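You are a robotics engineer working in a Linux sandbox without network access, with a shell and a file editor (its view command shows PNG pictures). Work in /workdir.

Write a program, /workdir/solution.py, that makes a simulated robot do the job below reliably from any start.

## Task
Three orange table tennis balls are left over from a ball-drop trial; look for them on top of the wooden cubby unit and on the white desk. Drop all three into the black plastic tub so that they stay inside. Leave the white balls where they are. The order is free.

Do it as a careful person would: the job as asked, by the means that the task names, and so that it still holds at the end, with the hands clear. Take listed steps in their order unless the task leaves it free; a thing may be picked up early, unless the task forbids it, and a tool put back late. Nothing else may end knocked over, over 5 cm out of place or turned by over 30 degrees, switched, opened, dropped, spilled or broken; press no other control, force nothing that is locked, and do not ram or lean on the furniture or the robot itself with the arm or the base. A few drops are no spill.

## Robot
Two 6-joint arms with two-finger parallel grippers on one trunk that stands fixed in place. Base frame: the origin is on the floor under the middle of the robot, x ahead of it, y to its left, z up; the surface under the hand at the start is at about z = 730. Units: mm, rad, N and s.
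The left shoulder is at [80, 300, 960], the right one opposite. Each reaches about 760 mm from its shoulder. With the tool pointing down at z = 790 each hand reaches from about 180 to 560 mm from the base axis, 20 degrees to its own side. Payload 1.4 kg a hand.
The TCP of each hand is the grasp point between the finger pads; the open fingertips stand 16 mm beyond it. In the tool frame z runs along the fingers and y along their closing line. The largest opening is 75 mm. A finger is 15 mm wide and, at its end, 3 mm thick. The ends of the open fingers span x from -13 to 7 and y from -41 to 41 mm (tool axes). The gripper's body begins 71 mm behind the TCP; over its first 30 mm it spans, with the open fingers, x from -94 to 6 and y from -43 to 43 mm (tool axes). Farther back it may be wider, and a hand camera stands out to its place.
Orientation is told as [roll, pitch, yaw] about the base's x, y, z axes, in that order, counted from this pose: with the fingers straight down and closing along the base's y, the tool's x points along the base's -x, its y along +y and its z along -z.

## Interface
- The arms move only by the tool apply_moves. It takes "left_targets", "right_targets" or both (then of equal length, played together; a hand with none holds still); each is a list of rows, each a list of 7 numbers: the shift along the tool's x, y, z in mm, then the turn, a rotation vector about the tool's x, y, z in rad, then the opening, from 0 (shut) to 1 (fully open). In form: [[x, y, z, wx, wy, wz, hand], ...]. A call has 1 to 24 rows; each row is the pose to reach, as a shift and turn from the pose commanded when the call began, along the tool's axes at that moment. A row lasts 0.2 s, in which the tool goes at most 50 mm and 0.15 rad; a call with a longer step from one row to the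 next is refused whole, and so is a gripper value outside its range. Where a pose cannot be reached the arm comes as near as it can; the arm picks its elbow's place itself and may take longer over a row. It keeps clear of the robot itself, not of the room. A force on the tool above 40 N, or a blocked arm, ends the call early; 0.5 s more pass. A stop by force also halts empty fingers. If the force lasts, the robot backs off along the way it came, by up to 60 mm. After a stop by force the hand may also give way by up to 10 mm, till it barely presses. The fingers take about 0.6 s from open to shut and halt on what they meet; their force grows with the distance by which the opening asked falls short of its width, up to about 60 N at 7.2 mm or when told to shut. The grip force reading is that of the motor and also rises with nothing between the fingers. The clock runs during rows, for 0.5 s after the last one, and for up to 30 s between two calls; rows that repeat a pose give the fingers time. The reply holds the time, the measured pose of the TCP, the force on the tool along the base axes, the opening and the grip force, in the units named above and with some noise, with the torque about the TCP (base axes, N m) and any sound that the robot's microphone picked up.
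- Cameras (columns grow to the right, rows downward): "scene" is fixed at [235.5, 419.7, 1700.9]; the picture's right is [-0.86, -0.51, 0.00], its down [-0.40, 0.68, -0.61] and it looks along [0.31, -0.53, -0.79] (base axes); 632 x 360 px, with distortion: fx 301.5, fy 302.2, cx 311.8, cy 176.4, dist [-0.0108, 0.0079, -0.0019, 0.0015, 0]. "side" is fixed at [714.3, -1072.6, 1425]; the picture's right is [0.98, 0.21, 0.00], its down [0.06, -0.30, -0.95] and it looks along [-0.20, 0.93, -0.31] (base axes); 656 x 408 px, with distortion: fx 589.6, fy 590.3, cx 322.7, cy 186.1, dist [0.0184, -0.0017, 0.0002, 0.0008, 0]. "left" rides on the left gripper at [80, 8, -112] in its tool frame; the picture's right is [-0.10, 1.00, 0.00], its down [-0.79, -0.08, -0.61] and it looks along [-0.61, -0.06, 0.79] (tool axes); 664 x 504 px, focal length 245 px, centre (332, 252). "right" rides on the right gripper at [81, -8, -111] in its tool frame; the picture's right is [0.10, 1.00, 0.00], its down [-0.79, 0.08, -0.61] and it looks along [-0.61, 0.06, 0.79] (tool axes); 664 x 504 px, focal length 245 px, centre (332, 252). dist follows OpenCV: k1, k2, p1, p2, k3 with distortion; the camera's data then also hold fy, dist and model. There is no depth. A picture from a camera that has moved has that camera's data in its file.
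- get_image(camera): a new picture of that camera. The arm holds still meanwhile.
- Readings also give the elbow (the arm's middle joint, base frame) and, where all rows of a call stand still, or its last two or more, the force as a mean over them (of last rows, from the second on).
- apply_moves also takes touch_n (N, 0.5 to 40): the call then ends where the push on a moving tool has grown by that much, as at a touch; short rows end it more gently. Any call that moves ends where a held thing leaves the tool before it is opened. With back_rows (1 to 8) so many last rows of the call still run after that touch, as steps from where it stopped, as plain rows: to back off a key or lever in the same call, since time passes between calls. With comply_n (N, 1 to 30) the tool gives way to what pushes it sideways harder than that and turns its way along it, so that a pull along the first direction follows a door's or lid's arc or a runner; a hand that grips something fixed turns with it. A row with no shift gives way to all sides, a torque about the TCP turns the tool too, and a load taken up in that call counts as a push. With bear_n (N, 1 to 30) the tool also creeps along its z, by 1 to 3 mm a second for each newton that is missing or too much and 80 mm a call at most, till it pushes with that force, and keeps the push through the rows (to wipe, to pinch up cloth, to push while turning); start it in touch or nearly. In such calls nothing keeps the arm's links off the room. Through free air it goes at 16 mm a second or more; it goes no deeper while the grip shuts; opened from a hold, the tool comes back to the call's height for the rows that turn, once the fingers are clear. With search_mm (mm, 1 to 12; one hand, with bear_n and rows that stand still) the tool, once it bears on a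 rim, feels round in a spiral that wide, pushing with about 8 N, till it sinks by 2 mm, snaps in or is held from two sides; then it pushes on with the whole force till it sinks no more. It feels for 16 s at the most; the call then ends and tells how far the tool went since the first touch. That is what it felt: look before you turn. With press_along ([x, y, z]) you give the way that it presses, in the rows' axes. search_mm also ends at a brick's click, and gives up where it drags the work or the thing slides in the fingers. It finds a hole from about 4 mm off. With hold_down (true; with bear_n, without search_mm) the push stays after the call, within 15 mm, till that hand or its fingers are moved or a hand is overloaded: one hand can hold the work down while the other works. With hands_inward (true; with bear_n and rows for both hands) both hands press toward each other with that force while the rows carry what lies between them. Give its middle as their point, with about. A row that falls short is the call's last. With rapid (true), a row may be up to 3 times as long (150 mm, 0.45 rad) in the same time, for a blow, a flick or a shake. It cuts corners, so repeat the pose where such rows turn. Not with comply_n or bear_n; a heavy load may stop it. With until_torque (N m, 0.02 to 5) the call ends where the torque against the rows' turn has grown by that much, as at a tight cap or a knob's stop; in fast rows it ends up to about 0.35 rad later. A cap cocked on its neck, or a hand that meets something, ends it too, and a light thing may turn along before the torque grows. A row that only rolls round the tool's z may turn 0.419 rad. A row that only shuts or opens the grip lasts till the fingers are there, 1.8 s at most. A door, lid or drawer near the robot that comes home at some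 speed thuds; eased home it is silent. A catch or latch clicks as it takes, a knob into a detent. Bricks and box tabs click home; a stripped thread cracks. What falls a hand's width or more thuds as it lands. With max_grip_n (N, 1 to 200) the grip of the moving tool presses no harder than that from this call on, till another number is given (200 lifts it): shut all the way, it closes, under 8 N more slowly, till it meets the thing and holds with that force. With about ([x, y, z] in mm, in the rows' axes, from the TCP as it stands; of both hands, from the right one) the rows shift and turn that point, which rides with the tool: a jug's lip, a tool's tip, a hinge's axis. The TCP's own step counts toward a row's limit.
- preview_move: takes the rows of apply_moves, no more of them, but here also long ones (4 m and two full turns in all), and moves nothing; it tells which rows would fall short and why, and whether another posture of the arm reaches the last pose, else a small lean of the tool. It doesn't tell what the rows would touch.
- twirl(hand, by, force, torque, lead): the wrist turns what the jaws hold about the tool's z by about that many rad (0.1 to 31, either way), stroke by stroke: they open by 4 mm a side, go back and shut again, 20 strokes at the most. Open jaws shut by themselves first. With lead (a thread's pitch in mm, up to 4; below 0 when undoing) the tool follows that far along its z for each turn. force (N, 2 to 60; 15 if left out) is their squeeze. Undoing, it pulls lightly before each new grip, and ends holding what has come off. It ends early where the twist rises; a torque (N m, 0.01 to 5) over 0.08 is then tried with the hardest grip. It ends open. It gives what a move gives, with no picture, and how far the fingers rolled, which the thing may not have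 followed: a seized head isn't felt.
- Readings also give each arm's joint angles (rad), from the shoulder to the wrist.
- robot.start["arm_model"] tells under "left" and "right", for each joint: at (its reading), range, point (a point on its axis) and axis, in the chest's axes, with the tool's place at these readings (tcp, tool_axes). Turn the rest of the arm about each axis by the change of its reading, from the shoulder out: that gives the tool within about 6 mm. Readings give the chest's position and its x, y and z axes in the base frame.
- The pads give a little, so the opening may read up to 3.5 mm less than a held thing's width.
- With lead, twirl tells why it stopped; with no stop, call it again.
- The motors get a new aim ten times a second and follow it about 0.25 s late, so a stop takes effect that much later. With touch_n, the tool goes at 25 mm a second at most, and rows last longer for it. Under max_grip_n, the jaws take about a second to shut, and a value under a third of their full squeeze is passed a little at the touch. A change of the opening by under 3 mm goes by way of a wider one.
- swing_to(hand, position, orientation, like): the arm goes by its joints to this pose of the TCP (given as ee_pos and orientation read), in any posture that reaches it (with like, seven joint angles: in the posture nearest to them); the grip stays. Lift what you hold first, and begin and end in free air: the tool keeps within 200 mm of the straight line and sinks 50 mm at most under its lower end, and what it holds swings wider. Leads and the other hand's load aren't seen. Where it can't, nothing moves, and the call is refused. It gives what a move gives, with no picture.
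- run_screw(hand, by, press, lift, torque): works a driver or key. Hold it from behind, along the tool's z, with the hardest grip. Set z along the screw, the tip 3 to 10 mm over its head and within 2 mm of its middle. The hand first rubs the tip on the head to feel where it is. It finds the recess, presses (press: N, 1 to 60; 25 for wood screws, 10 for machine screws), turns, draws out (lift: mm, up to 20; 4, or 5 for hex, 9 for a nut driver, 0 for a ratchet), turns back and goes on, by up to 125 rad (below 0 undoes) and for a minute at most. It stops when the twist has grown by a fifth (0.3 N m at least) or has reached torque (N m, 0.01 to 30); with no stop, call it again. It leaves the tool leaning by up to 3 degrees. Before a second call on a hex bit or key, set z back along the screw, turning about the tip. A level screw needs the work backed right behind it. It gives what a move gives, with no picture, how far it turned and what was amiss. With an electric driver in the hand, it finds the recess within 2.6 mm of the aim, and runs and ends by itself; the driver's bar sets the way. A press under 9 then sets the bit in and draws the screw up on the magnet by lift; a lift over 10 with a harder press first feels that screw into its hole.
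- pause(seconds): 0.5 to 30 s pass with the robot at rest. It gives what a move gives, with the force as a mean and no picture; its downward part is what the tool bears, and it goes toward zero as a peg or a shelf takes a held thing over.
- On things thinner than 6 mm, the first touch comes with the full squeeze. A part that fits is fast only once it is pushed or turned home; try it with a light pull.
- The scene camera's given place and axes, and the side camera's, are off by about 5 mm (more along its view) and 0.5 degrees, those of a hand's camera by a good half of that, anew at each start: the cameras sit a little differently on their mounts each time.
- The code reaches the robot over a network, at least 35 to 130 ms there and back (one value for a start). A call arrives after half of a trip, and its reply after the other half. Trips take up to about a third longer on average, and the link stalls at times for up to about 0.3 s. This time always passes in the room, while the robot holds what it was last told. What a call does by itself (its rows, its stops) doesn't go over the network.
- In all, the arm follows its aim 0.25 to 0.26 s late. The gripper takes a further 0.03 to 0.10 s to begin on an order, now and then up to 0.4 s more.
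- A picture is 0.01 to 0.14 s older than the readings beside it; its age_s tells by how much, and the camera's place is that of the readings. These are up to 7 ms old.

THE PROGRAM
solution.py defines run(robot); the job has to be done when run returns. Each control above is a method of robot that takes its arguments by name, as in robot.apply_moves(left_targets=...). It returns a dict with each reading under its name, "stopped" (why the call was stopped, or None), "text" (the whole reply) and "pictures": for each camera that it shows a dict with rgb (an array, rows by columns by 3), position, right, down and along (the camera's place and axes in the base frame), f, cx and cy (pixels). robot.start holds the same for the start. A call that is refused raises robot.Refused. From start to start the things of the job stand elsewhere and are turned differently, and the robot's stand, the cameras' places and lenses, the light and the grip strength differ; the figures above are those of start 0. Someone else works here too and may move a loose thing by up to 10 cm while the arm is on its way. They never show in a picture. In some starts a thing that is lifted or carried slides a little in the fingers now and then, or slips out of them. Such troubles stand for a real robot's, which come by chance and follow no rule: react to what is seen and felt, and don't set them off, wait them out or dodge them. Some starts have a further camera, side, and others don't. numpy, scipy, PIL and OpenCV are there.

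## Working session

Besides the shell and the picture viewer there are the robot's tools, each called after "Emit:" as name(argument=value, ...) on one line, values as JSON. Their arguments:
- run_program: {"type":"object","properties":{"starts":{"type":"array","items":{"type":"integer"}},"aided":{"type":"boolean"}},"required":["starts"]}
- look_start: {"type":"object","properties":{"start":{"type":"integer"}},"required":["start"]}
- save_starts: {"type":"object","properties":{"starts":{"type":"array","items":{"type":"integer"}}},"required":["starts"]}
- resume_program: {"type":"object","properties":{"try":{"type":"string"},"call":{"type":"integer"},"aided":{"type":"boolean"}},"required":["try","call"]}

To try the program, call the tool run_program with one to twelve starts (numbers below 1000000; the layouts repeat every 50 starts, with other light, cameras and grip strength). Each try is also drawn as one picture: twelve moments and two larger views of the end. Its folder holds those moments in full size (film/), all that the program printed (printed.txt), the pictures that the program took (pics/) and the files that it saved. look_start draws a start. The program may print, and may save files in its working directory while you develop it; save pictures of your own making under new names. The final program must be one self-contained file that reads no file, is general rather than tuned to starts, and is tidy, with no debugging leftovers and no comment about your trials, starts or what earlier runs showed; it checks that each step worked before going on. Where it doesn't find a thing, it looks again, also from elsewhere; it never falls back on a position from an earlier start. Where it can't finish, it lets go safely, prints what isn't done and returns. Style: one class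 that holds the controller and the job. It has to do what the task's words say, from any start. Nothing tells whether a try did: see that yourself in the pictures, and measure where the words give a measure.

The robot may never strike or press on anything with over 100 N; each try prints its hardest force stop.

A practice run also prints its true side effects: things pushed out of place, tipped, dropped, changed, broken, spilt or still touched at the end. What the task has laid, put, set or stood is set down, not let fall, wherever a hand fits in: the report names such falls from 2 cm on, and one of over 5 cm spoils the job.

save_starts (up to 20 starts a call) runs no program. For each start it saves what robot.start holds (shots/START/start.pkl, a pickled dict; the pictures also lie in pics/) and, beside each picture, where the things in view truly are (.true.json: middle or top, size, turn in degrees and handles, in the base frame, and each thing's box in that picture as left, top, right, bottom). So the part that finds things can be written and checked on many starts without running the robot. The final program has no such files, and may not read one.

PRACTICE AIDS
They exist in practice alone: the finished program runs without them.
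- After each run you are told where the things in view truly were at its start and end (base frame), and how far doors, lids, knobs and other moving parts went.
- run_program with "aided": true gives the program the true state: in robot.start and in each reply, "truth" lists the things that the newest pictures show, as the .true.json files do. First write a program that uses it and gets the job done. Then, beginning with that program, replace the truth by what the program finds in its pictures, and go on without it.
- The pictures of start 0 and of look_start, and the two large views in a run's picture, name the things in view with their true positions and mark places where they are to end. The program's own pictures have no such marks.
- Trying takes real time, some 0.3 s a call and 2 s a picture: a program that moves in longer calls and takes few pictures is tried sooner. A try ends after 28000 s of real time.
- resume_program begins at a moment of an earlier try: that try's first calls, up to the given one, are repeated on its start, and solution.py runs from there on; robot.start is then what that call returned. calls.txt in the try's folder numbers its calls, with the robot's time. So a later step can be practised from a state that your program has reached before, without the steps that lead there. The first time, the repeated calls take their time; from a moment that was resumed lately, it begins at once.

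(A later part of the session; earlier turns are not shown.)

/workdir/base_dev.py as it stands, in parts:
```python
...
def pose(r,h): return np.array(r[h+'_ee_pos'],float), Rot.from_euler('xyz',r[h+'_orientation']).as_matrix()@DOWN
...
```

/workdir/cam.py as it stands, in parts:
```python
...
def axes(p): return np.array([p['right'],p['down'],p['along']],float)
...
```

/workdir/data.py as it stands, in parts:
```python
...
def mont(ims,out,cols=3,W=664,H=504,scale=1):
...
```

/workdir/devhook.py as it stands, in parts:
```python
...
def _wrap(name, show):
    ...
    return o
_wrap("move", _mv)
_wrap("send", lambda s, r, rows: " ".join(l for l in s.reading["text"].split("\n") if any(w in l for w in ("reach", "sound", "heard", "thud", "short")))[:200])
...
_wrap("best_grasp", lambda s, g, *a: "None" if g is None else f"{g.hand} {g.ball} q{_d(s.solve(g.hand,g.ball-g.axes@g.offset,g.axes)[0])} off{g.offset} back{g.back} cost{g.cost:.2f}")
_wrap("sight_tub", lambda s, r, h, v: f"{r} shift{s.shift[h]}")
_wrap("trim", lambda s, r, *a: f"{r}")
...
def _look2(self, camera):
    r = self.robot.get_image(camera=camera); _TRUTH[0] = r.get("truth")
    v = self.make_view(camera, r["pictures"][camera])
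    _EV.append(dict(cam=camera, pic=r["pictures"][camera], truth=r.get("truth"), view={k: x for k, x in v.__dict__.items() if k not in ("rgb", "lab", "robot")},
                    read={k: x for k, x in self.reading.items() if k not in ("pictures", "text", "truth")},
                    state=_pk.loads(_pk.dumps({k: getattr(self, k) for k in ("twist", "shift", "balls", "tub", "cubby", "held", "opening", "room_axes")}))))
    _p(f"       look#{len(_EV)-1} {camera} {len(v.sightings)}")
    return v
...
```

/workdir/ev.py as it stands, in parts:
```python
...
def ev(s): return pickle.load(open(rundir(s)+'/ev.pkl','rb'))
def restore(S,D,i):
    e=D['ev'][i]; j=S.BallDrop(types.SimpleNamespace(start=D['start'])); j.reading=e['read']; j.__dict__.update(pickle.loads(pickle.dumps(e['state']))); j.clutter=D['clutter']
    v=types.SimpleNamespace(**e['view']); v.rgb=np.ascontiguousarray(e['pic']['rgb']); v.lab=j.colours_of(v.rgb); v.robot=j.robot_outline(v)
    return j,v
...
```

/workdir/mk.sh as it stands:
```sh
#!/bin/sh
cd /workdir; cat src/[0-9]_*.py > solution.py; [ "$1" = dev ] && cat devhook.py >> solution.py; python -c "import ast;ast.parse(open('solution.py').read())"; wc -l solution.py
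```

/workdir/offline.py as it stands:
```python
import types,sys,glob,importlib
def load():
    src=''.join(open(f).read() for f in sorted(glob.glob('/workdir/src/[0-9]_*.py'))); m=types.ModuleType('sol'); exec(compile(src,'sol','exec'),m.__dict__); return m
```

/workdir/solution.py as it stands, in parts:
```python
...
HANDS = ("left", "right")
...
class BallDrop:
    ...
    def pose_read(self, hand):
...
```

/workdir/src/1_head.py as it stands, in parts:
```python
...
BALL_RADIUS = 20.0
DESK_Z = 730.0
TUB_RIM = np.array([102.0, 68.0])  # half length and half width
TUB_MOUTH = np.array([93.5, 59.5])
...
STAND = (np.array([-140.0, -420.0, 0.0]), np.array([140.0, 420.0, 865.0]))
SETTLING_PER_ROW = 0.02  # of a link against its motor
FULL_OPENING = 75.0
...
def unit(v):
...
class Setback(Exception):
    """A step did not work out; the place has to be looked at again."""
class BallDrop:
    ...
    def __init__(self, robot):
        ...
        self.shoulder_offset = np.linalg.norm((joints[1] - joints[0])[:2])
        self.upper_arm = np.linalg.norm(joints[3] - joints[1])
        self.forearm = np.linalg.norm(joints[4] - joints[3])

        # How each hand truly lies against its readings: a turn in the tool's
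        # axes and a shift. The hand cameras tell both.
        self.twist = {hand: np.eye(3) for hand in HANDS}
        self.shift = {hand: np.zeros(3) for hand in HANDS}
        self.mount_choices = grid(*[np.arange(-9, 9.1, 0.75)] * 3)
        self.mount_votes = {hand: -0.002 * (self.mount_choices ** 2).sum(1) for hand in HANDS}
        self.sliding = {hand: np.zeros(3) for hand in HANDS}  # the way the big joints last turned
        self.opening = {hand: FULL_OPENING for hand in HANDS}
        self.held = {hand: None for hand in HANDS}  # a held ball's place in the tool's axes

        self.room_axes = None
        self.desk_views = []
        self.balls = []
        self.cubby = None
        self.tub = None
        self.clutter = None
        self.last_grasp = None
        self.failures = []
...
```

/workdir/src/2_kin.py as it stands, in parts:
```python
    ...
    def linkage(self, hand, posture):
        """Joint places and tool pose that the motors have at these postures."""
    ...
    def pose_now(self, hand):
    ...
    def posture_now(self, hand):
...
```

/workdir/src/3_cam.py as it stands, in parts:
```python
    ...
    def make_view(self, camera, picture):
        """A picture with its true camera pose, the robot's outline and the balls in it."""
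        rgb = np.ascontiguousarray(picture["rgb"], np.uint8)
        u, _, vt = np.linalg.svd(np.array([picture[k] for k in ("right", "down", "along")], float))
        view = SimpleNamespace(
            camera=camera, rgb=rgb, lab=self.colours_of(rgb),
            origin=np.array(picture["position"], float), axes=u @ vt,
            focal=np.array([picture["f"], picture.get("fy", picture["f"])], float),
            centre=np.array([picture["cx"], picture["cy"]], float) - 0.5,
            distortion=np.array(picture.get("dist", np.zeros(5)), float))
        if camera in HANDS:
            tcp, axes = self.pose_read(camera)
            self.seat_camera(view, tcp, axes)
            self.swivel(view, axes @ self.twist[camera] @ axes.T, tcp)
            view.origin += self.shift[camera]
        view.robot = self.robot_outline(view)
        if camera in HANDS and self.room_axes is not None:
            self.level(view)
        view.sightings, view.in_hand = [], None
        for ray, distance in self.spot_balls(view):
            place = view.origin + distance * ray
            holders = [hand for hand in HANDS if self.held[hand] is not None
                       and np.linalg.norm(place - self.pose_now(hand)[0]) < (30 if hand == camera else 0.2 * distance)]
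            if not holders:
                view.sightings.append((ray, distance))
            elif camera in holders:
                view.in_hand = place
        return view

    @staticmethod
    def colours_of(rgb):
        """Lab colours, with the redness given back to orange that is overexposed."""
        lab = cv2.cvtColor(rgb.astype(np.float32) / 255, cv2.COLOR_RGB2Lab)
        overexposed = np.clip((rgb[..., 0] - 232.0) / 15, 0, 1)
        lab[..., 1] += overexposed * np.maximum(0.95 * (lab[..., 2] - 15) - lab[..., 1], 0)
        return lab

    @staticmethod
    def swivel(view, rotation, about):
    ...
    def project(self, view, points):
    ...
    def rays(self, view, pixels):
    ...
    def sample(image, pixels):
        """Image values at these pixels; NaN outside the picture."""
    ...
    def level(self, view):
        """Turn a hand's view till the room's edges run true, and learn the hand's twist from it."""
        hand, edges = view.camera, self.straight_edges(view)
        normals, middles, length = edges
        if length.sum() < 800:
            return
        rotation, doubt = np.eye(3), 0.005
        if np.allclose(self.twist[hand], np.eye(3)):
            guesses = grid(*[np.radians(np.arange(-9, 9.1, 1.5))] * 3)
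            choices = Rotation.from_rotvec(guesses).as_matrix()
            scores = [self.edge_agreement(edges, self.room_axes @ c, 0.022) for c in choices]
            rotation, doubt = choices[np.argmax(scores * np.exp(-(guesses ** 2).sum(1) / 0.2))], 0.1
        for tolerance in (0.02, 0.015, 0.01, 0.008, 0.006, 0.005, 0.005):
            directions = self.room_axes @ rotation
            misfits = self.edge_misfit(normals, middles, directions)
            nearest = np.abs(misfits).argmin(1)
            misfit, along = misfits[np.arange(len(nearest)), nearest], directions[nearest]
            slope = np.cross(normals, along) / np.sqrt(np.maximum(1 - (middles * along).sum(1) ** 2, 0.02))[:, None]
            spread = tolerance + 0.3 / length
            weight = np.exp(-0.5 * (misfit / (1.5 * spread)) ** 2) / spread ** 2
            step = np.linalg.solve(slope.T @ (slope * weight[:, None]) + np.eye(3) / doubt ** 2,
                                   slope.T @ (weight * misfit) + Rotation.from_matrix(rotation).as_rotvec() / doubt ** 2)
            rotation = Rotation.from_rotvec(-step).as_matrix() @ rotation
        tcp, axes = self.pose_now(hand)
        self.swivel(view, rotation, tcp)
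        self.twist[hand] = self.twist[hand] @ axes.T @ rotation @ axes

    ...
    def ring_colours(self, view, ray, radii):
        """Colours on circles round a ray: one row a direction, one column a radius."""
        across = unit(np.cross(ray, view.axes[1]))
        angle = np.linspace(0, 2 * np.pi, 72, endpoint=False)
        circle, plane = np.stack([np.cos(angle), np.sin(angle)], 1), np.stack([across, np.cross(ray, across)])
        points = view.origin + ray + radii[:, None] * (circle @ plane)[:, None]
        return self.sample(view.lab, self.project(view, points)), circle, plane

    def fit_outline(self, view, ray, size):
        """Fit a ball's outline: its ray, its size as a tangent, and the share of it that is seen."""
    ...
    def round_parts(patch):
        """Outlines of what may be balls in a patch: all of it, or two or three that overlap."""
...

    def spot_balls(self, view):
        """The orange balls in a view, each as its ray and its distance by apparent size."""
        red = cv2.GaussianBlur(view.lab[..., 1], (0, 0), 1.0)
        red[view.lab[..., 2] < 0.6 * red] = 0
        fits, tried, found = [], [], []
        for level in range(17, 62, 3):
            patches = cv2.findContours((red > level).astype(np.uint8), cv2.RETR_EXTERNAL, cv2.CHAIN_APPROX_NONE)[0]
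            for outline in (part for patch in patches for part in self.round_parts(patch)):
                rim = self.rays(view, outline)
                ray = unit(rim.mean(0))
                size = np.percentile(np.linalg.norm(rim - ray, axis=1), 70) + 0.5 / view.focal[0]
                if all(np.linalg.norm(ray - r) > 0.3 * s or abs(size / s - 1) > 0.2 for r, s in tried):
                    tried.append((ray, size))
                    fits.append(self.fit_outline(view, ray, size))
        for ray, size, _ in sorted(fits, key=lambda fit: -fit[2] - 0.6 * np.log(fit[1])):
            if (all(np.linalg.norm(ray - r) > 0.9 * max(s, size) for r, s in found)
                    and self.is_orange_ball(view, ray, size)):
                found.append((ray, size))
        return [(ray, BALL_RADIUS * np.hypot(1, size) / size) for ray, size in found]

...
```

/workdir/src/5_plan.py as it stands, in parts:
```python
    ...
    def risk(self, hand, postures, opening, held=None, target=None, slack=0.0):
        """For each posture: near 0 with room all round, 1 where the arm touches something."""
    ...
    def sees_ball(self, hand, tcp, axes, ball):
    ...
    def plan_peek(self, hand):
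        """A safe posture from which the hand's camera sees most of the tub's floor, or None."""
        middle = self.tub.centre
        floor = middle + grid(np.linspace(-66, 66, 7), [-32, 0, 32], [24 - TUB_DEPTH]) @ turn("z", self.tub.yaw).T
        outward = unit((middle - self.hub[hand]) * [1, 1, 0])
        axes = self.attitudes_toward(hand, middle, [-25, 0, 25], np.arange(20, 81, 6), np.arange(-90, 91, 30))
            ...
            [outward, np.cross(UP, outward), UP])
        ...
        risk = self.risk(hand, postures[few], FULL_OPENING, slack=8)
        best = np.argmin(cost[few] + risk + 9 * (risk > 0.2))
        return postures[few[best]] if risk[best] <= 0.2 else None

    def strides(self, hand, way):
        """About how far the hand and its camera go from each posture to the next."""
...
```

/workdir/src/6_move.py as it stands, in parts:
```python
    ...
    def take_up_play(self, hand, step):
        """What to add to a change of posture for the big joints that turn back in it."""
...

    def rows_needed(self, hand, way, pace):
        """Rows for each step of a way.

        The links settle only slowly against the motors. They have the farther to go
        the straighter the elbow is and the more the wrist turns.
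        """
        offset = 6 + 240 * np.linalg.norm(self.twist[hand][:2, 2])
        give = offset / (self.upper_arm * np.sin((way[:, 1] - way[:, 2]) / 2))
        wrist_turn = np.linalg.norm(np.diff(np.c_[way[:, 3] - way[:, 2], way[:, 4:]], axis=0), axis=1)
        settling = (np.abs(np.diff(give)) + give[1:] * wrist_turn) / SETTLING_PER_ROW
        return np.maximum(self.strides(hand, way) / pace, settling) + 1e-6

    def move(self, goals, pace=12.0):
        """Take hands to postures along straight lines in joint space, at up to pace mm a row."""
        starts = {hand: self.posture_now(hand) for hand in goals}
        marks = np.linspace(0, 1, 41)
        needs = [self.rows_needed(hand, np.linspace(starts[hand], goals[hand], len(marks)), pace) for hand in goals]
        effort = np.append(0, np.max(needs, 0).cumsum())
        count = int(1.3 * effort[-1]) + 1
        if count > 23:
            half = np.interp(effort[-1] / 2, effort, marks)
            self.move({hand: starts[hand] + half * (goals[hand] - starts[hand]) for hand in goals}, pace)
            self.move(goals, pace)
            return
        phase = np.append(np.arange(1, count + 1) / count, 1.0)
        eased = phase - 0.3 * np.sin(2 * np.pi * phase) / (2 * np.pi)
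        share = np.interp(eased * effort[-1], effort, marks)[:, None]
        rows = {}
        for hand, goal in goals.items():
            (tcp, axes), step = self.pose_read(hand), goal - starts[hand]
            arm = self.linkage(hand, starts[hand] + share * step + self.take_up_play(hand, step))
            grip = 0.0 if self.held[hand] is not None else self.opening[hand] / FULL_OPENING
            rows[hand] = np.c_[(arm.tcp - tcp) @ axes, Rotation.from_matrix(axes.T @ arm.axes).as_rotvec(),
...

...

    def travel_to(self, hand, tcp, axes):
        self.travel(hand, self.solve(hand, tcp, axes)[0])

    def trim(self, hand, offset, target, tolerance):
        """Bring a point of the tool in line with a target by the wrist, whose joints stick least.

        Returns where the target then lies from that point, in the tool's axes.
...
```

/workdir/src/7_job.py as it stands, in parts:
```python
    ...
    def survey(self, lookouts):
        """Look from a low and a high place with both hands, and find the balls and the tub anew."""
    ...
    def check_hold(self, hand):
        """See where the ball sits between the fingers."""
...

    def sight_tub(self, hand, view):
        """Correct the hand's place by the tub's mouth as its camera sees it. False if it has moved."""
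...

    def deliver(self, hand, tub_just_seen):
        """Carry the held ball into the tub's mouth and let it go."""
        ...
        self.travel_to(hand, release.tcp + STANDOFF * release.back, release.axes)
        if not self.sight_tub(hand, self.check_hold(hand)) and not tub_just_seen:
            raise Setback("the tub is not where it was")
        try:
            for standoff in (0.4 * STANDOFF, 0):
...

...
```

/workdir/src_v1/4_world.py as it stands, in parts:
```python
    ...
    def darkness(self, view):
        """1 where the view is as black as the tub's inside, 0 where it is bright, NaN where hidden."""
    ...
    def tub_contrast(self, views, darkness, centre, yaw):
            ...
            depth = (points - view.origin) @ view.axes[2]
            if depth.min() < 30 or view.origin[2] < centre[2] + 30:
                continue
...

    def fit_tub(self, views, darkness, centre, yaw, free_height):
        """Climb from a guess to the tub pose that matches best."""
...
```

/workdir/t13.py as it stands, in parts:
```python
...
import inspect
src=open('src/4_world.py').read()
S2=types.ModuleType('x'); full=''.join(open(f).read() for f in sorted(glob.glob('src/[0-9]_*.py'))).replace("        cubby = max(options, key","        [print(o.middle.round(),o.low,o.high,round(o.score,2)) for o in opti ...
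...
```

```bash
cd /workdir && cat > ev2.py <<'E'
# crops round the fingers with fitted circles
from ev import *
from offline import load
S=load(); L=[]
for a in sys.argv[1:]:
    s,ii=a.split(':'); D=ev(s)
    for i in map(int,ii.split(',')):
        j,v=restore(S,D,i); im=cv2.resize(v.rgb,None,fx=2,fy=2,interpolation=cv2.INTER_CUBIC)
        for r,d in j.spot_balls(v):
            u=S.unit(np.cross(r,v.axes[1])); w=np.cross(r,u); t=20/np.sqrt(d*d-400)
            for a_ in np.arange(0,6.28,.15): cv2.circle(im,tuple((2*j.project(v,v.origin+r+t*(np.cos(a_)*u+np.sin(a_)*w))+.5).astype(int)),1,(0,255,0),-1)
        L.append((f'{s[-8:]}#{i} {v.camera}',im[260:660,440:880].copy()))
mont(L,'tmp/a.png',cols=min(3,len(L)),scale=1)
E
python ev2.py 1:16,17,25,26 3:19 23:24
```

```text
(no output)
```

View /workdir/tmp/a.png

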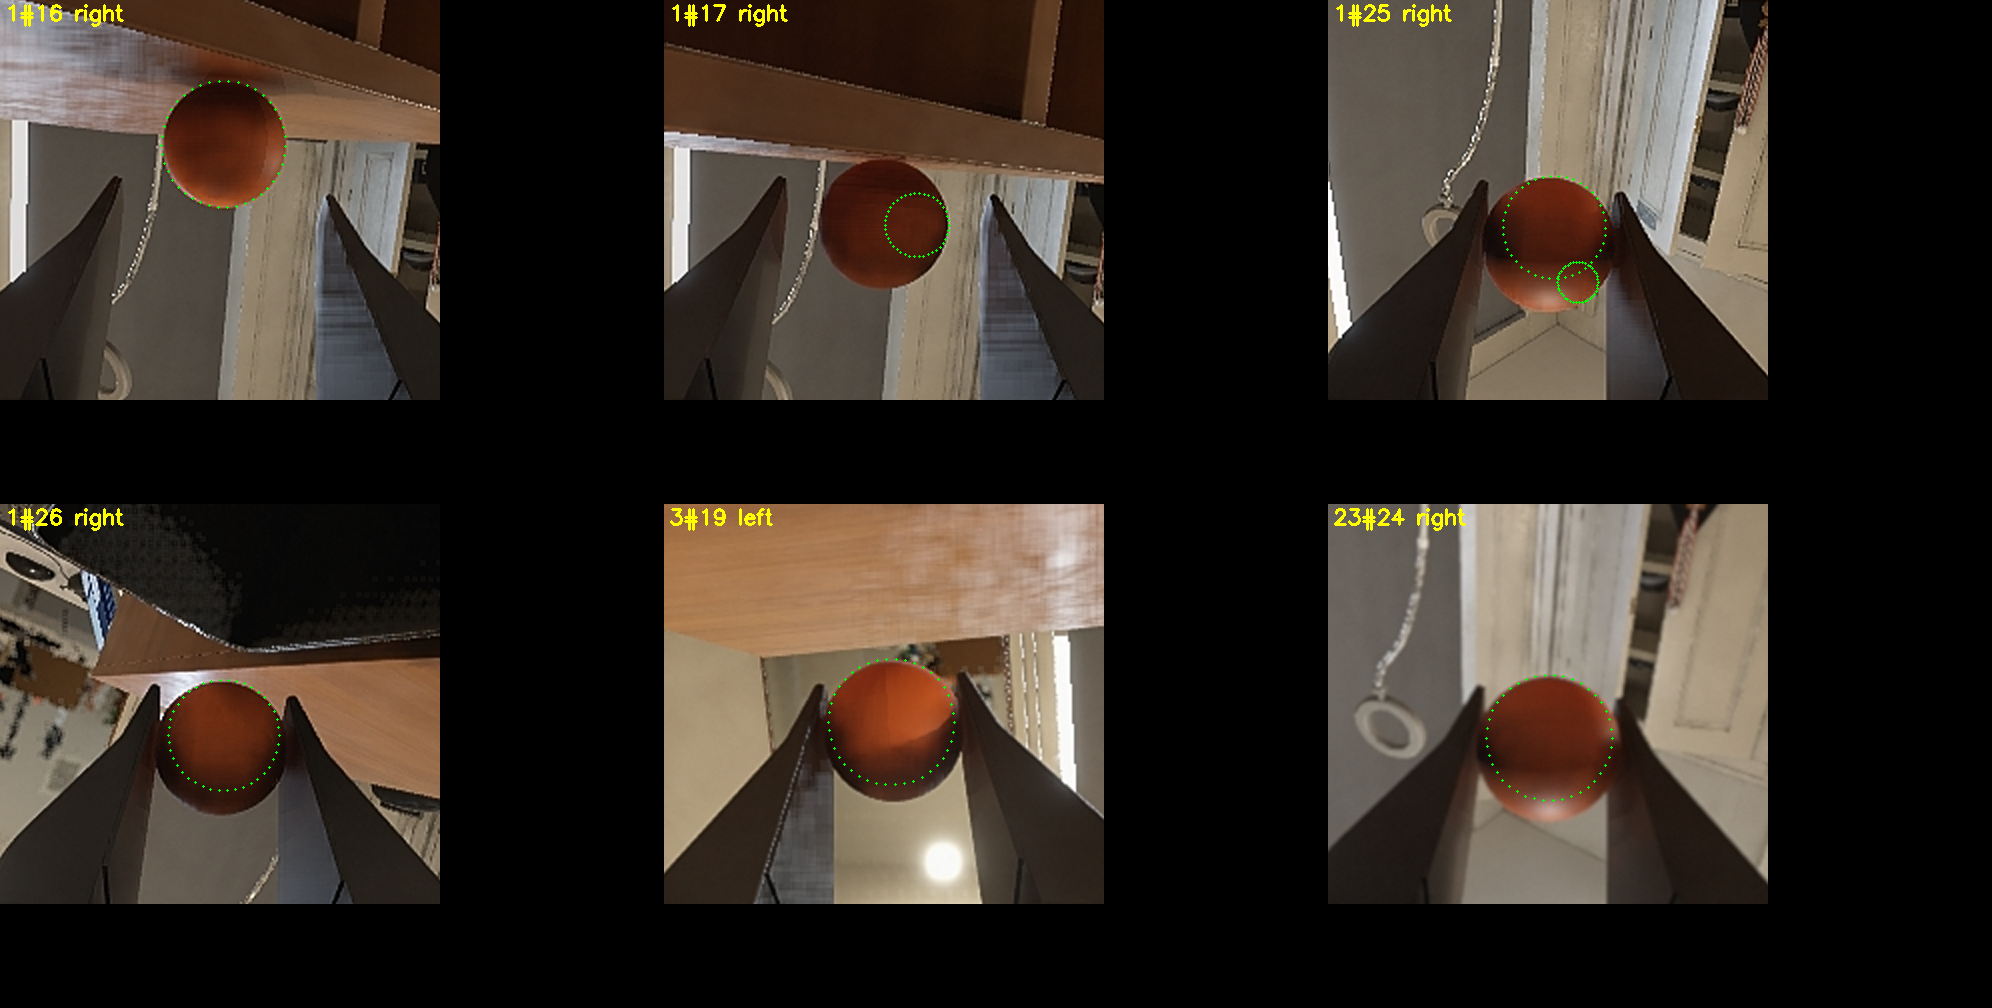

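```bash
cd /workdir && cat t12.py | head -50; cat prep.py | head -40
```

```text
from prep import *; from ev import *
from multiprocessing import Pool
S=load(); P=pickle.load(open('tmp/prep.pkl','rb')); cv2.setNumThreads(1)
def gain(rgb,g): return (255*np.clip((rgb/255.)**2.2*g,0,1)**(1/2.2)).round().astype(np.uint8)
def one_(s):
    p=P[s]; j=job(S,p); T=balls(s); out=[]
    for k,v in p['V'].items():
        if k[1] in('scene','side') and k[0]=='low': continue
        base=v.rgb; row=[]
        for g in (0.5,1,1.6,2.4):
            v.rgb=gain(base,g); v.lab=j.colours_of(v.rgb); hit=fp=0; err=[]
            for r,d in j.spot_balls(v):
                q=v.origin+r*d; t=min(T,key=lambda t:np.linalg.norm(np.cross(t-v.origin,r)))
                if np.linalg.norm(np.cross(t-v.origin,r))<25 and abs(d/np.linalg.norm(t-v.origin)-1)<.3: hit+=1; err.append(d/np.linalg.norm(t-v.origin)-1)
                elif 140<q[0]<1150 and abs(q[1])<800 and 640<q[2]<1300: fp+=1
            row.append((hit,fp,np.sum(err),np.sum(np.square(err))))
        out.append((k[1] in S.HANDS,row))
    return out
if __name__=='__main__':
    R=sum(Pool(2).map(one_,list(P)),[])
    for hand in (True,False):
        A=np.array([r for h,r in R if h==hand]); print('hand' if hand else 'fixed','possible',A[:,:,0].max(1).sum(),'hits',A[:,:,0].sum(0),'fp',A[:,:,1].sum(0),'bias',(A[:,:,2].sum(0)/A[:,:,0].sum(0)).round(3),'rms',np.sqrt(A[:,:,3].sum(0)/A[:,:,0].sum(0)).round(3))
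from data import *; from offline import *; import time
def prep(S,s,d,noside=False):
    j=S.BallDrop(types.SimpleNamespace(start=d['start']))
    fx=[c for c in j.fixed_cameras if not(noside and c=='side')]
    F=[j.make_view(c,d['start']['pictures'][c]) for c in fx]; j.find_room_axes(F); V={}
    V0=[j.make_view(c,d['start']['pictures'][c]) for c in S.HANDS]
    for e in d['log']:
        if noside and e['cam']=='side': continue
        j.reading=e['read']; V[e['tag'],e['cam']]=j.make_view(e['cam'],e['pic'])
    top=[v for k,v in V.items() if k[0]=='high']; allv=top+[V['low','left'],V['low','right']]+V0
    B=j.locate_balls(allv)
    B=[b for b in B if len(b.seen)>1]; hi=[b for b in B if b.place[2]>950]; j.align(top,hi); j.balls=[b.place for b in B]
    return dict(j={k:v for k,v in j.__dict__.items() if k!='robot'},top=top,allv=allv,F=F,B=B,hi=hi,V=V)
def job(S,p):
    j=S.BallDrop.__new__(S.BallDrop); j.__dict__.update(p['j']); return j
if __name__=='__main__':
    S=load(); pickle.dump({s:prep(S,s,d) for s,d in survey().items()},open('tmp/prep.pkl','wb'))
```

```bash
cd /workdir && python - <<'E'
def sub(f,a,b):
    s=open(f).read(); assert s.count(a)==1,(f,a,s.count(a)); open(f,'w').write(s.replace(a,b))
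c='src/3_cam.py'
sub(c,'self.twist[hand] = self.twist[hand] @ axes.T @ rotation @ axes','self.twist[hand] = Rotation.from_matrix(self.twist[hand] @ axes.T @ rotation @ axes).as_matrix()')
E
./mk.sh; cat > t19.py <<'E'
# near views: is the ball found where it should be, at several exposures
from ev import *; from offline import load; from multiprocessing import Pool
import glob
S=load(); cv2.setNumThreads(1); G=(0.4,1,2.0)
def gain(rgb,g): return (255*np.clip((rgb/255.)**2.2*g,0,1)**(1/2.2)).round().astype(np.uint8)
def one_(run):
    D=ev(run); out=[]; E=D['ev'][:42]
    for i,e in enumerate(E):
        h=e['cam']
        if h not in S.HANDS: continue
        j,v=restore(S,D,i); tcp,ax=j.pose_now(h)
        if j.held[h] is not None: want=tcp+ax@np.array([-2,0,2.]); tol=10; kind='held'
        else:
            nb=[b for b in j.balls if np.linalg.norm(b-tcp)<100]
            if not nb or not j.sees_ball(h,tcp,ax,min(nb,key=lambda b:np.linalg.norm(b-tcp))): continue
            want=min(nb,key=lambda b:np.linalg.norm(b-tcp)); tol=20 if np.linalg.norm(want-tcp)>60 else 9; kind='near'
        base=v.rgb; row=[]
        for g in G:
            v.rgb=gain(base,g); v.lab=j.colours_of(v.rgb)
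            if hasattr(j,'vivid_colours'): v.vivid=j.vivid_colours(v.lab)
            P=[v.origin+r*d for r,d in j.spot_balls(v)]
            row.append(min([p-want for p in P] or [np.ones(3)*99],key=np.linalg.norm))
        row=np.array(row); ok=np.linalg.norm(row,axis=1)<tol
        ref=np.median(row[ok],0) if ok.any() else 0
        out.append((run,i,kind,ok&(np.linalg.norm(row-ref,axis=1)<3.5)))
    return out
if __name__=='__main__':
    runs=[r.split('/')[-1] for r in sorted(glob.glob('runs/0*_start*')) if glob.glob(r+'/ev.pkl') and r.split('/')[-1]>='008']
    if len(sys.argv)>1: runs=[r for r in runs if r>=sys.argv[1]]
    R=sum(Pool(2).map(one_,runs,1),[])
    for k in ('near','held'):
        A=np.array([r[3] for r in R if r[2]==k]); print(k,len(A),A.sum(0),[(r[0][:3]+r[0][9:],r[1],''.join('x.'[int(o)] for o in r[3])) for r in R if r[2]==k and not r[3].all()][:14])
E
export OMP_NUM_THREADS=1; time python t19.py; time python t12.py
```

```text
1260 solution.py
near 82 [39 81 79] [('0080', 8, 'x..'), ('0080', 9, 'x..'), ('0080', 10, 'x..'), ('0080', 31, '..x'), ('0080', 33, 'x..'), ('0080', 34, 'x..'), ('0080', 38, '..x'), ('00817', 15, 'x..'), ('00817', 16, 'x..'), ('00817', 17, 'x..'), ('00817', 18, 'x..'), ('00817', 26, 'x..'), ('0121', 7, 'x..'), ('0121', 8, 'x..')]
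held 40 [16 36 39] [('0080', 41, 'x..'), ('00817', 11, 'x..'), ('00817', 19, 'x..'), ('0121', 11, 'x..'), ('0121', 12, 'x..'), ('0121', 25, 'xx.'), ('0121', 26, 'xx.'), ('0121', 33, 'x..'), ('01223', 11, 'x..'), ('01223', 12, 'x..'), ('01223', 24, 'xx.'), ('01223', 25, 'x..'), ('01228', 11, 'x..'), ('01228', 12, 'x..')]
hand possible 76.0 hits [68. 74. 75. 67.] fp [ 5.  3. 13. 48.] bias [0.016 0.017 0.021 0.039] rms [0.03  0.032 0.042 0.068]
fixed possible 67.0 hits [63. 66. 65. 58.] fp [ 0.  9. 14. 23.] bias [ 0.003 -0.    -0.002 -0.   ] rms [0.024 0.016 0.023 0.039]
real	0m48.083s
user	1m24.818s
sys	0m8.987s

real	0m48.579s
user	1m3.026s
sys	0m21.019s
```

```bash
cd /workdir && python - <<'E'
def sub(f,a,b):
    s=open(f).read(); assert s.count(a)==1,(f,a,s.count(a)); open(f,'w').write(s.replace(a,b))
c='src/3_cam.py'
sub(c,'''        if camera in HANDS:
            tcp, axes = self.pose_read(camera)
            self.seat_camera''','''        view.vivid = self.vivid_colours(view.lab)
        if camera in HANDS:
            tcp, axes = self.pose_read(camera)
            self.seat_camera''')
sub(c,'''    @staticmethod
    def swivel(''','''    @staticmethod
    def vivid_colours(lab):
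        """Lab colours in which what lies in shadow is as colourful as it would be in the light."""
        vivid = lab.copy()
        vivid[..., 1:] *= np.clip(_A / (cv2.GaussianBlur(lab[..., 0], (0, 0), 1.0) + 16), 1, _B)[..., None]
        return vivid

    @staticmethod
    def swivel(''')
sub(c,'return self.sample(view.lab, self.project(view, points)), circle, plane','return self.sample(view.vivid, self.project(view, points)), circle, plane')
sub(c,'''        red = cv2.GaussianBlur(view.lab[..., 1], (0, 0), 1.0)
        red[view.lab[..., 2] < 0.6 * red] = 0''','''        red = cv2.GaussianBlur(view.vivid[..., 1], (0, 0), 1.0)
        red[view.vivid[..., 2] < 0.6 * red] = 0''')
sub('t12.py',"v.lab=j.colours_of(v.rgb); hit","v.lab=j.colours_of(v.rgb); v.vivid=j.vivid_colours(v.lab); hit")
sub('ev.py',"v.lab=j.colours_of(v.rgb); v.robot","v.lab=j.colours_of(v.rgb); v.vivid=j.vivid_colours(v.lab); v.robot")
sub('devhook.py','("rgb", "lab", "robot")','("rgb", "lab", "vivid", "robot")')
E
export OMP_NUM_THREADS=1; for p in "66 2.2" "56 1.8"; do set -- $p; ./mk.sh >/dev/null; sed -i "s/_A /$1 /; s/_B)/$2)/" solution.py; echo $p; python t19.py | cut -c1-330; python t12.py; done
```

```text
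66 2.2
56 1.8multiprocessing.pool.RemoteTraceback: 
"""
Traceback (most recent call last):
  File "/workdir/t19.py", line 11, in one_
    j,v=restore(S,D,i); tcp,ax=j.pose_now(h)
        ~~~~~~~^^^^^^^
  File "/workdir/ev.py", line 7, in restore
    v=types.SimpleNamespace(**e['view']); v.rgb=np.ascontiguousarray(e['pic']['rgb']); v.lab=j.colours_of(v.rgb); v.vivid=j.vivid_colours(v.lab); v.robot=j.robot_outline(v)
                                                                                                                          ~~~~~~~~~~~~~~~^^^^^^^
  File "sol", line 289, in vivid_colours
NameError: name '_A' is not defined
"""

The above exception was the direct cause of the following exception:

Traceback (most recent call last):
  File "/workdir/t19.py", line 30, in <module>
    R=sum(Pool(2).map(one_,runs,1),[])
          ~~~~~~~~~~~^^^^^^^^^^^^^
NameError: name '_A' is not defined
multiprocessing.pool.RemoteTraceback: 
"""
Traceback (most recent call last):
  File "/workdir/t12.py", line 11, in one_
    v.rgb=gain(base,g); v.lab=j.colours_of(v.rgb); v.vivid=j.vivid_colours(v.lab); hit=fp=0; err=[]
                                                           ~~~~~~~~~~~~~~~^^^^^^^
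  File "sol", line 289, in vivid_colours
NameError: name '_A' is not defined
"""

The above exception was the direct cause of the following exception:

Traceback (most recent call last):
  File "/workdir/t12.py", line 20, in <module>
    R=sum(Pool(2).map(one_,list(P)),[])
          ~~~~~~~~~~~^^^^^^^^^^^^^^
NameError: name '_A' is not defined
multiprocessing.pool.RemoteTraceback: 
"""
Traceback (most recent call last):
  File "/workdir/t19.py", line 11, in one_
    j,v=restore(S,D,i); tcp,ax=j.pose_now(h)
        ~~~~~~~^^^^^^^
  File "/workdir/ev.py", line 7, in restore
    v=types.SimpleNamespace(**e['view']); v.rgb=np.ascontiguousarray(e['pic']['rgb']); v.lab=j.colours_of(v.rgb); v.vivid=j.vivid_colours(v.lab); v.robot=j.robot_outline(v)
                                                                                                                          ~~~~~~~~~~~~~~~^^^^^^^
  File "sol", line 289, in vivid_colours
NameError: name '_A' is not defined
"""

The above exception was the direct cause of the following exception:

Traceback (most recent call last):
  File "/workdir/t19.py", line 30, in <module>
    R=sum(Pool(2).map(one_,runs,1),[])
          ~~~~~~~~~~~^^^^^^^^^^^^^
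NameError: name '_A' is not defined
multiprocessing.pool.RemoteTraceback: 
"""
Traceback (most recent call last):
  File "/workdir/t12.py", line 11, in one_
    v.rgb=gain(base,g); v.lab=j.colours_of(v.rgb); v.vivid=j.vivid_colours(v.lab); hit=fp=0; err=[]
                                                           ~~~~~~~~~~~~~~~^^^^^^^
  File "sol", line 289, in vivid_colours
NameError: name '_A' is not defined
"""

The above exception was the direct cause of the following exception:

Traceback (most recent call last):
  File "/workdir/t12.py", line 20, in <module>
    R=sum(Pool(2).map(one_,list(P)),[])
          ~~~~~~~~~~~^^^^^^^^^^^^^^
NameError: name '_A' is not defined
```

```bash
cd /workdir && export OMP_NUM_THREADS=1; sed -i 's/np.clip(_A \//np.clip(66 \//; s/, 1, _B)/, 1, 2.2)/' src/3_cam.py; (python t19.py | cut -c1-330; python t12.py) 2>&1 | tail -5;  sed -i 's/np.clip(66 \//np.clip(56 \//; s/, 1, 2.2)/, 1, 1.8)/' src/3_cam.py; (python t19.py | cut -c1-330; python t12.py) 2>&1 | tail -5
```

```text
near 82 [79 82 80] [('0080', 6, '..x'), ('0080', 38, '..x'), ('00817', 17, 'x..'), ('00817', 18, 'x..'), ('0121', 17, 'x..')]
held 40 [39 40 40] [('0121', 25, 'x..')]
hand possible 77.0 hits [76. 71. 65. 59.] fp [ 31.  84. 107. 119.] bias [0.026 0.012 0.014 0.023] rms [0.058 0.038 0.046 0.05 ]
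fixed possible 70.0 hits [65. 69. 68. 60.] fp [11. 16. 20. 29.] bias [ 0.001  0.005 -0.001  0.002] rms [0.041 0.041 0.04  0.047]
near 82 [78 82 81] [('0080', 6, '..x'), ('00817', 17, 'x..'), ('00817', 18, 'x..'), ('0121', 17, 'x..'), ('01228', 21, 'x..')]
held 40 [39 40 40] [('0121', 25, 'x..')]
hand possible 75.0 hits [71. 74. 68. 61.] fp [  8.  43.  79. 104.] bias [0.016 0.011 0.013 0.03 ] rms [0.037 0.028 0.041 0.055]
fixed possible 67.0 hits [65. 66. 66. 59.] fp [10. 12. 14. 25.] bias [ 0.003 -0.002 -0.003  0.   ] rms [0.035 0.023 0.021 0.038]
```

```bash
cd /workdir && python - <<'E'
def sub(f,a,b):
    s=open(f).read(); assert s.count(a)==1,(f,a,s.count(a)); open(f,'w').write(s.replace(a,b))
c='src/3_cam.py'
sub(c,'np.clip(56 /','np.clip(62 /'); sub(c,', 1, 1.8)',', 1, 2.2)')
sub(c,'return self.sample(view.vivid, self.project(view, points)), circle, plane','''colours = view.vivid if radii.mean() > NEAR_SIZE else view.lab
        return self.sample(colours, self.project(view, points)), circle, plane''')
s=open(c).read()
a=s.index('    def spot_balls('); b=s.index('        for ray, size, _ in sorted(fits')
s=s[:a]+'''    def red_patches(self, view, colours):
        """The ray and size of each roundish patch that is redder than what lies round it."""
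        red = cv2.GaussianBlur(colours[..., 1], (0, 0), 1.0)
        red[colours[..., 2] < 0.6 * red] = 0
        for level in range(17, 62, 3):
            patches = cv2.findContours((red > level).astype(np.uint8), cv2.RETR_EXTERNAL, cv2.CHAIN_APPROX_NONE)[0]
            for outline in (part for patch in patches for part in self.round_parts(patch)):
                rim = self.rays(view, outline)
                ray = unit(rim.mean(0))
                yield ray, np.percentile(np.linalg.norm(rim - ray, axis=1), 70) + 0.5 / view.focal[0]

    def spot_balls(self, view):
        """The orange balls in a view, each as its ray and its distance by apparent size."""
        near = [(ray, size) for ray, size in self.red_patches(view, view.vivid) if size > NEAR_SIZE]
        fits, tried, found = [], [], []
        for ray, size in [*self.red_patches(view, view.lab), *near]:
            if all(np.linalg.norm(ray - r) > 0.3 * s or abs(size / s - 1) > 0.2 for r, s in tried):
                tried.append((ray, size))
                fits.append(self.fit_outline(view, ray, size))
'''+s[b:]
open(c,'w').write(s)
sub('src/1_head.py','DESK_Z = 730.0\n','NEAR_SIZE = 0.085  # apparent radius from which a ball counts as near the camera\nDESK_Z = 730.0\n')
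E
export OMP_NUM_THREADS=1; (python t19.py | cut -c1-330; python t12.py) 2>&1 | tail -5
```

```text
near 82 [77 82 80] [('0080', 31, '..x'), ('00817', 17, 'x..'), ('00817', 18, 'x..'), ('0121', 14, '..x'), ('0121', 17, 'x..'), ('01223', 6, 'x..'), ('01228', 6, 'x..')]
held 40 [39 40 40] [('0121', 25, 'x..')]
hand possible 76.0 hits [68. 74. 66. 58.] fp [11. 30. 43. 80.] bias [0.016 0.017 0.021 0.04 ] rms [0.03  0.032 0.046 0.075]
fixed possible 67.0 hits [63. 66. 65. 58.] fp [ 0.  9. 14. 23.] bias [ 0.003 -0.    -0.002 -0.   ] rms [0.024 0.016 0.023 0.039]
```

```bash
cd /workdir && python - <<'E'
def sub(f,a,b):
    s=open(f).read(); assert s.count(a)==1,(f,a,s.count(a)); open(f,'w').write(s.replace(a,b))
c='src/3_cam.py'
sub(c,'''colours = view.vivid if radii.mean() > NEAR_SIZE else view.lab
        return self.sample(colours, self.project(view, points)), circle, plane''','return self.sample(view.vivid, self.project(view, points)), circle, plane')
sub('src/1_head.py','NEAR_SIZE = 0.085  # apparent radius from which a ball counts as near the camera\n','')
sub(c,'''    def red_patches(self, view, colours):''','''    def red_patches(self, view):''')
sub(c,'''cv2.GaussianBlur(colours[..., 1], (0, 0), 1.0)
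        red[colours[..., 2]''','''cv2.GaussianBlur(view.vivid[..., 1], (0, 0), 1.0)
        red[view.vivid[..., 2]''')
sub(c,'''        near = [(ray, size) for ray, size in self.red_patches(view, view.vivid) if size > NEAR_SIZE]
''','')
sub(c,'[*self.red_patches(view, view.lab), *near]','self.red_patches(view)')
sub(c,'''        view.vivid = self.vivid_colours(view.lab)
''','')
s=open(c).read()
a=s.index('        view.sightings, view.in_hand = [], None'); b=s.index('    @staticmethod\n    def colours_of')
s=s[:a]+'''        view.vivid = self.vivid_colours(view)
        view.sightings, view.in_hand = [], None
        for ray, distance in self.spot_balls(view):
            place = view.origin + distance * ray
            carried = [ball for ball in self.carried_balls()
                       if np.linalg.norm(np.cross(ball - view.origin, ray)) < 12 + 0.03 * distance]
            if not carried:
                view.sightings.append((ray, distance))
            elif np.linalg.norm(place - carried[0]) < 12:
                view.in_hand = place
        return view

    def carried_balls(self):
        poses = {hand: self.pose_now(hand) for hand in HANDS if self.held[hand] is not None}
        return [tcp + axes @ self.held[hand] for hand, (tcp, axes) in poses.items()]

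'''+s[b:]
a=s.index('    @staticmethod\n    def vivid_colours'); b=s.index('    @staticmethod\n    def swivel')
s=s[:a]+'''    def vivid_colours(self, view):
        """Lab colours in which the balls close before a hand are as colourful in shadow as in the light."""
        near = np.zeros(view.rgb.shape[:2], np.float32)
        for ball in self.balls + self.carried_balls():
            depth = (ball - view.origin) @ view.axes[2]
            if depth > 50 and np.linalg.norm(ball - view.origin) < 260:
                cv2.circle(near, tuple(map(int, self.project(view, ball))), int(50 * view.focal[0] / depth), 1, -1)
        gain = np.clip(62 / (cv2.GaussianBlur(view.lab[..., 0], (0, 0), 1.0) + 16), 1, 2.2) ** cv2.blur(near, (41, 41))
        return view.lab * np.dstack([np.ones_like(gain), gain, gain])

'''+s[b:]
open(c,'w').write(s)
for f in ('t12.py','t19.py','ev.py'):
    s=open(f).read().replace('vivid_colours(v.lab)','vivid_colours(v)'); open(f,'w').write(s)
E
export OMP_NUM_THREADS=1; (python t19.py | cut -c1-330; python t12.py) 2>&1 | tail -5
```

```text
near 82 [78 82 79] [('0080', 31, '..x'), ('0080', 32, '..x'), ('0080', 38, '..x'), ('00817', 17, 'x..'), ('00817', 18, 'x..'), ('0121', 17, 'x..'), ('01223', 7, 'x..')]
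held 40 [39 40 40] [('0121', 25, 'x..')]
hand possible 76.0 hits [68. 74. 75. 67.] fp [ 5.  3. 13. 48.] bias [0.016 0.017 0.021 0.039] rms [0.03  0.032 0.042 0.068]
fixed possible 67.0 hits [63. 66. 65. 58.] fp [ 0.  9. 14. 23.] bias [ 0.003 -0.    -0.002 -0.   ] rms [0.024 0.016 0.023 0.039]
```

```bash
cd /workdir && sed -i 's/< 12 + 0.03 \* distance\]/< BALL_RADIUS + 0.03 * distance]/' src/3_cam.py; cat > t20.py <<'E'
from ev import *; from offline import load; import re
np.set_printoptions(precision=0,suppress=True)
S=load()
runs=[r.split('/')[-1] for r in sorted(glob.glob('runs/0*_start*')) if glob.glob(r+'/ev.pkl') and r.split('/')[-1]>=sys.argv[1]]
for run in runs:
    D=ev(run); T=open('runs/'+run+'/dev.txt').read(); o=''
    for m in list(re.finditer(r'look#(\d+) \w+ \d+\n.*check_hold.*\n.*sight_tub',T))[:4]:
        j,v=restore(S,D,int(m[1])); f=j.fit_tub([v],[j.darkness(v)],j.tub.centre,j.tub.yaw,True)
        o+=f' | {v.camera[0]} h{v.origin[2]-j.tub.centre[2]:.0f} s{f.score:.2f} {j.tub.centre-f.centre}'
    print(run,o)
E
python t20.py 008
```

```text
008_start0  | r h96 s0.39 [ 0.  0. -6.] | l h33 s0.38 [-2.  0.  0.] | l h37 s0.41 [ 2.  2. -2.]
008_start17  | r h93 s0.42 [ 3. -4. -3.] | r h89 s0.40 [-2.  3.  2.] | l h57 s0.44 [ 4. -2. -3.]
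012_start1  | r h88 s0.51 [2. 0. 0.] | r h78 s0.49 [ 4.  4. -2.] | l h31 s0.49 [-3.  2.  0.]
012_start23  | r h85 s0.55 [0. 3. 2.] | l h44 s0.43 [ 0.  3. -3.] | r h86 s0.37 [2. 9. 0.]
012_start28  | l h10 s0.00 [0. 0. 0.] | l h12 s0.00 [0. 0. 0.] | l h6 s0.00 [0. 0. 0.] | l h7 s0.00 [0. 0. 0.]
012_start3  | r h49 s0.49 [ 6.  2. -3.] | l h72 s0.67 [-3.  3.  3.] | r h55 s0.55 [-4.  6.  4.]
```

```bash
cd /workdir && python - <<'E'
def sub(f,a,b):
    s=open(f).read(); assert s.count(a)==1,(f,a,s.count(a)); open(f,'w').write(s.replace(a,b))
m='src/6_move.py'
s=open(m).read()
a=s.index('    def rows_needed('); b=s.index('        rows = {}\n        for hand, goal in goals.items():')
s=s[:a]+'''    def rows_needed(self, hand, way, pace):
        """Rows for each step of a way, at up to pace mm a row.

        The links settle only slowly against the motors. They have the farther to go
        the straighter the elbow is and the more the wrist turns.
        """
        offset = 6 + 240 * np.linalg.norm(self.twist[hand][:2, 2])
        give = offset / (self.upper_arm * np.sin((way[:, 1] - way[:, 2]) / 2))
        wrist_turn = np.linalg.norm(np.diff(np.c_[way[:, 3] - way[:, 2], way[:, 4:]], axis=0), axis=1)
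        settling = (np.abs(np.diff(give)) + give[1:] * wrist_turn) / SETTLING_PER_ROW
        return np.maximum(self.strides(hand, way) / pace, settling) + 1e-6

    def timing(self, goals, pace):
        """The rows that a move takes, and the share of its way that is done at any share of its time."""
        marks = np.linspace(0, 1, 41)
        needs = [self.rows_needed(hand, np.linspace(self.posture_now(hand), goal, len(marks)), pace)
                 for hand, goal in goals.items()]
        effort = np.append(0, np.max(needs, 0).cumsum())
        return int(1.3 * effort[-1]) + 1, lambda phase: np.interp(phase * effort[-1], effort, marks)

    def move(self, goals, pace=12.0):
        """Take hands to postures along straight lines in joint space, in as many calls as it takes."""
        starts = {hand: self.posture_now(hand) for hand in goals}
        count, share_at = self.timing(goals, pace)
        for share in share_at(np.linspace(0, 1, count // MOST_ROWS + 2)[1:]):
            self.move_in_one_call({hand: starts[hand] + share * (goals[hand] - starts[hand]) for hand in goals}, pace)

    def move_in_one_call(self, goals, pace):
        count, share_at = self.timing(goals, pace)
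        phase = np.append(np.linspace(0, 1, min(count, MOST_ROWS) + 1)[1:], 1.0)
        share = share_at(phase - 0.3 * np.sin(2 * np.pi * phase) / (2 * np.pi))[:, None]
'''+s[b:]
open(m,'w').write(s)
sub(m,'''            (tcp, axes), step = self.pose_read(hand), goal - starts[hand]
            arm = self.linkage(hand, starts[hand] + share * step + self.take_up_play(hand, step))''','''            (tcp, axes), start = self.pose_read(hand), self.posture_now(hand)
            arm = self.linkage(hand, start + share * (goal - start) + self.take_up_play(hand, goal - start))''')
sub(m,'''    def travel_to(self, hand, tcp, axes):
''','''    def travel_to(self, hand, tcp, axes):
        """Travel to a pose. Far from where it was measured, the hand's shift is taken to be its usual one."""
        if np.linalg.norm(tcp - self.pose_now(hand)[0]) > 150:
            self.usual_shift[hand] = (self.usual_shift[hand] + self.shift[hand]) / 2
            self.shift[hand] = self.usual_shift[hand].copy()
''')
h='src/1_head.py'
sub(h,'''        self.mount_choices =''','''        self.usual_shift = {hand: np.zeros(3) for hand in HANDS}
        self.mount_choices =''')
sub(h,'SETTLING_PER_ROW =','MOST_ROWS = 23  # that move, in one call\nSETTLING_PER_ROW =')
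j='src/7_job.py'
sub(j,'''        self.opening = {hand: FULL_OPENING for hand in HANDS}
        views = []''','''        self.opening = {hand: FULL_OPENING for hand in HANDS}
        self.shift = {hand: np.zeros(3) for hand in HANDS}
        views = []''')
s=open(j).read()
a=s.index('    def sight_tub('); b=s.index('    def deliver(')
s=s[:a]+'''    def sight_tub(self, hand, view, just_surveyed):
        """Correct the hand's place by the tub's mouth as its camera sees it.

        A camera that is too low to see into the tub has to go by a fresh survey.
        """
        fit = self.fit_tub([view], [self.darkness(view)], self.tub.centre, self.tub.yaw, True)
        miss = self.tub.centre - fit.centre
        if fit.score > 0.15 and np.linalg.norm(miss) < (40 if just_surveyed else 18):
            self.shift[hand] += miss
        elif not just_surveyed or view.origin[2] > self.tub.centre[2] + 40:
            raise Setback("the tub is not seen where it was")

'''+s[b:]
open(j,'w').write(s)
sub(j,'''        if not self.sight_tub(hand, self.check_hold(hand)) and not tub_just_seen:
            raise Setback("the tub is not where it was")
''','''        self.sight_tub(hand, self.check_hold(hand), just_surveyed)
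''')
sub(j,'def deliver(self, hand, tub_just_seen)','def deliver(self, hand, just_surveyed)')
s=open(j).read().replace('just_seen','just_surveyed'); open(j,'w').write(s)
sub('src/4_world.py','view.origin[2] < centre[2] + 30','view.origin[2] < centre[2] + 20')
sub('src/5_plan.py','np.argmin(cost[few] + risk + 9 * (risk > 0.2))','np.argmin(cost[few] + risk + 9 * (risk > 0.15))')
sub('src/5_plan.py','if risk[best] <= 0.2 else','if risk[best] <= 0.15 else')
sub('devhook.py','lambda s, r, h, v: f"{r} shift','lambda s, r, h, *a: f"shift')
sub('devhook.py','_wrap("move", _mv)','_wrap("move", _mv); _wrap("move_in_one_call", lambda *a: "")')
E
./mk.sh dev
```

```text
1346 solution.py
```

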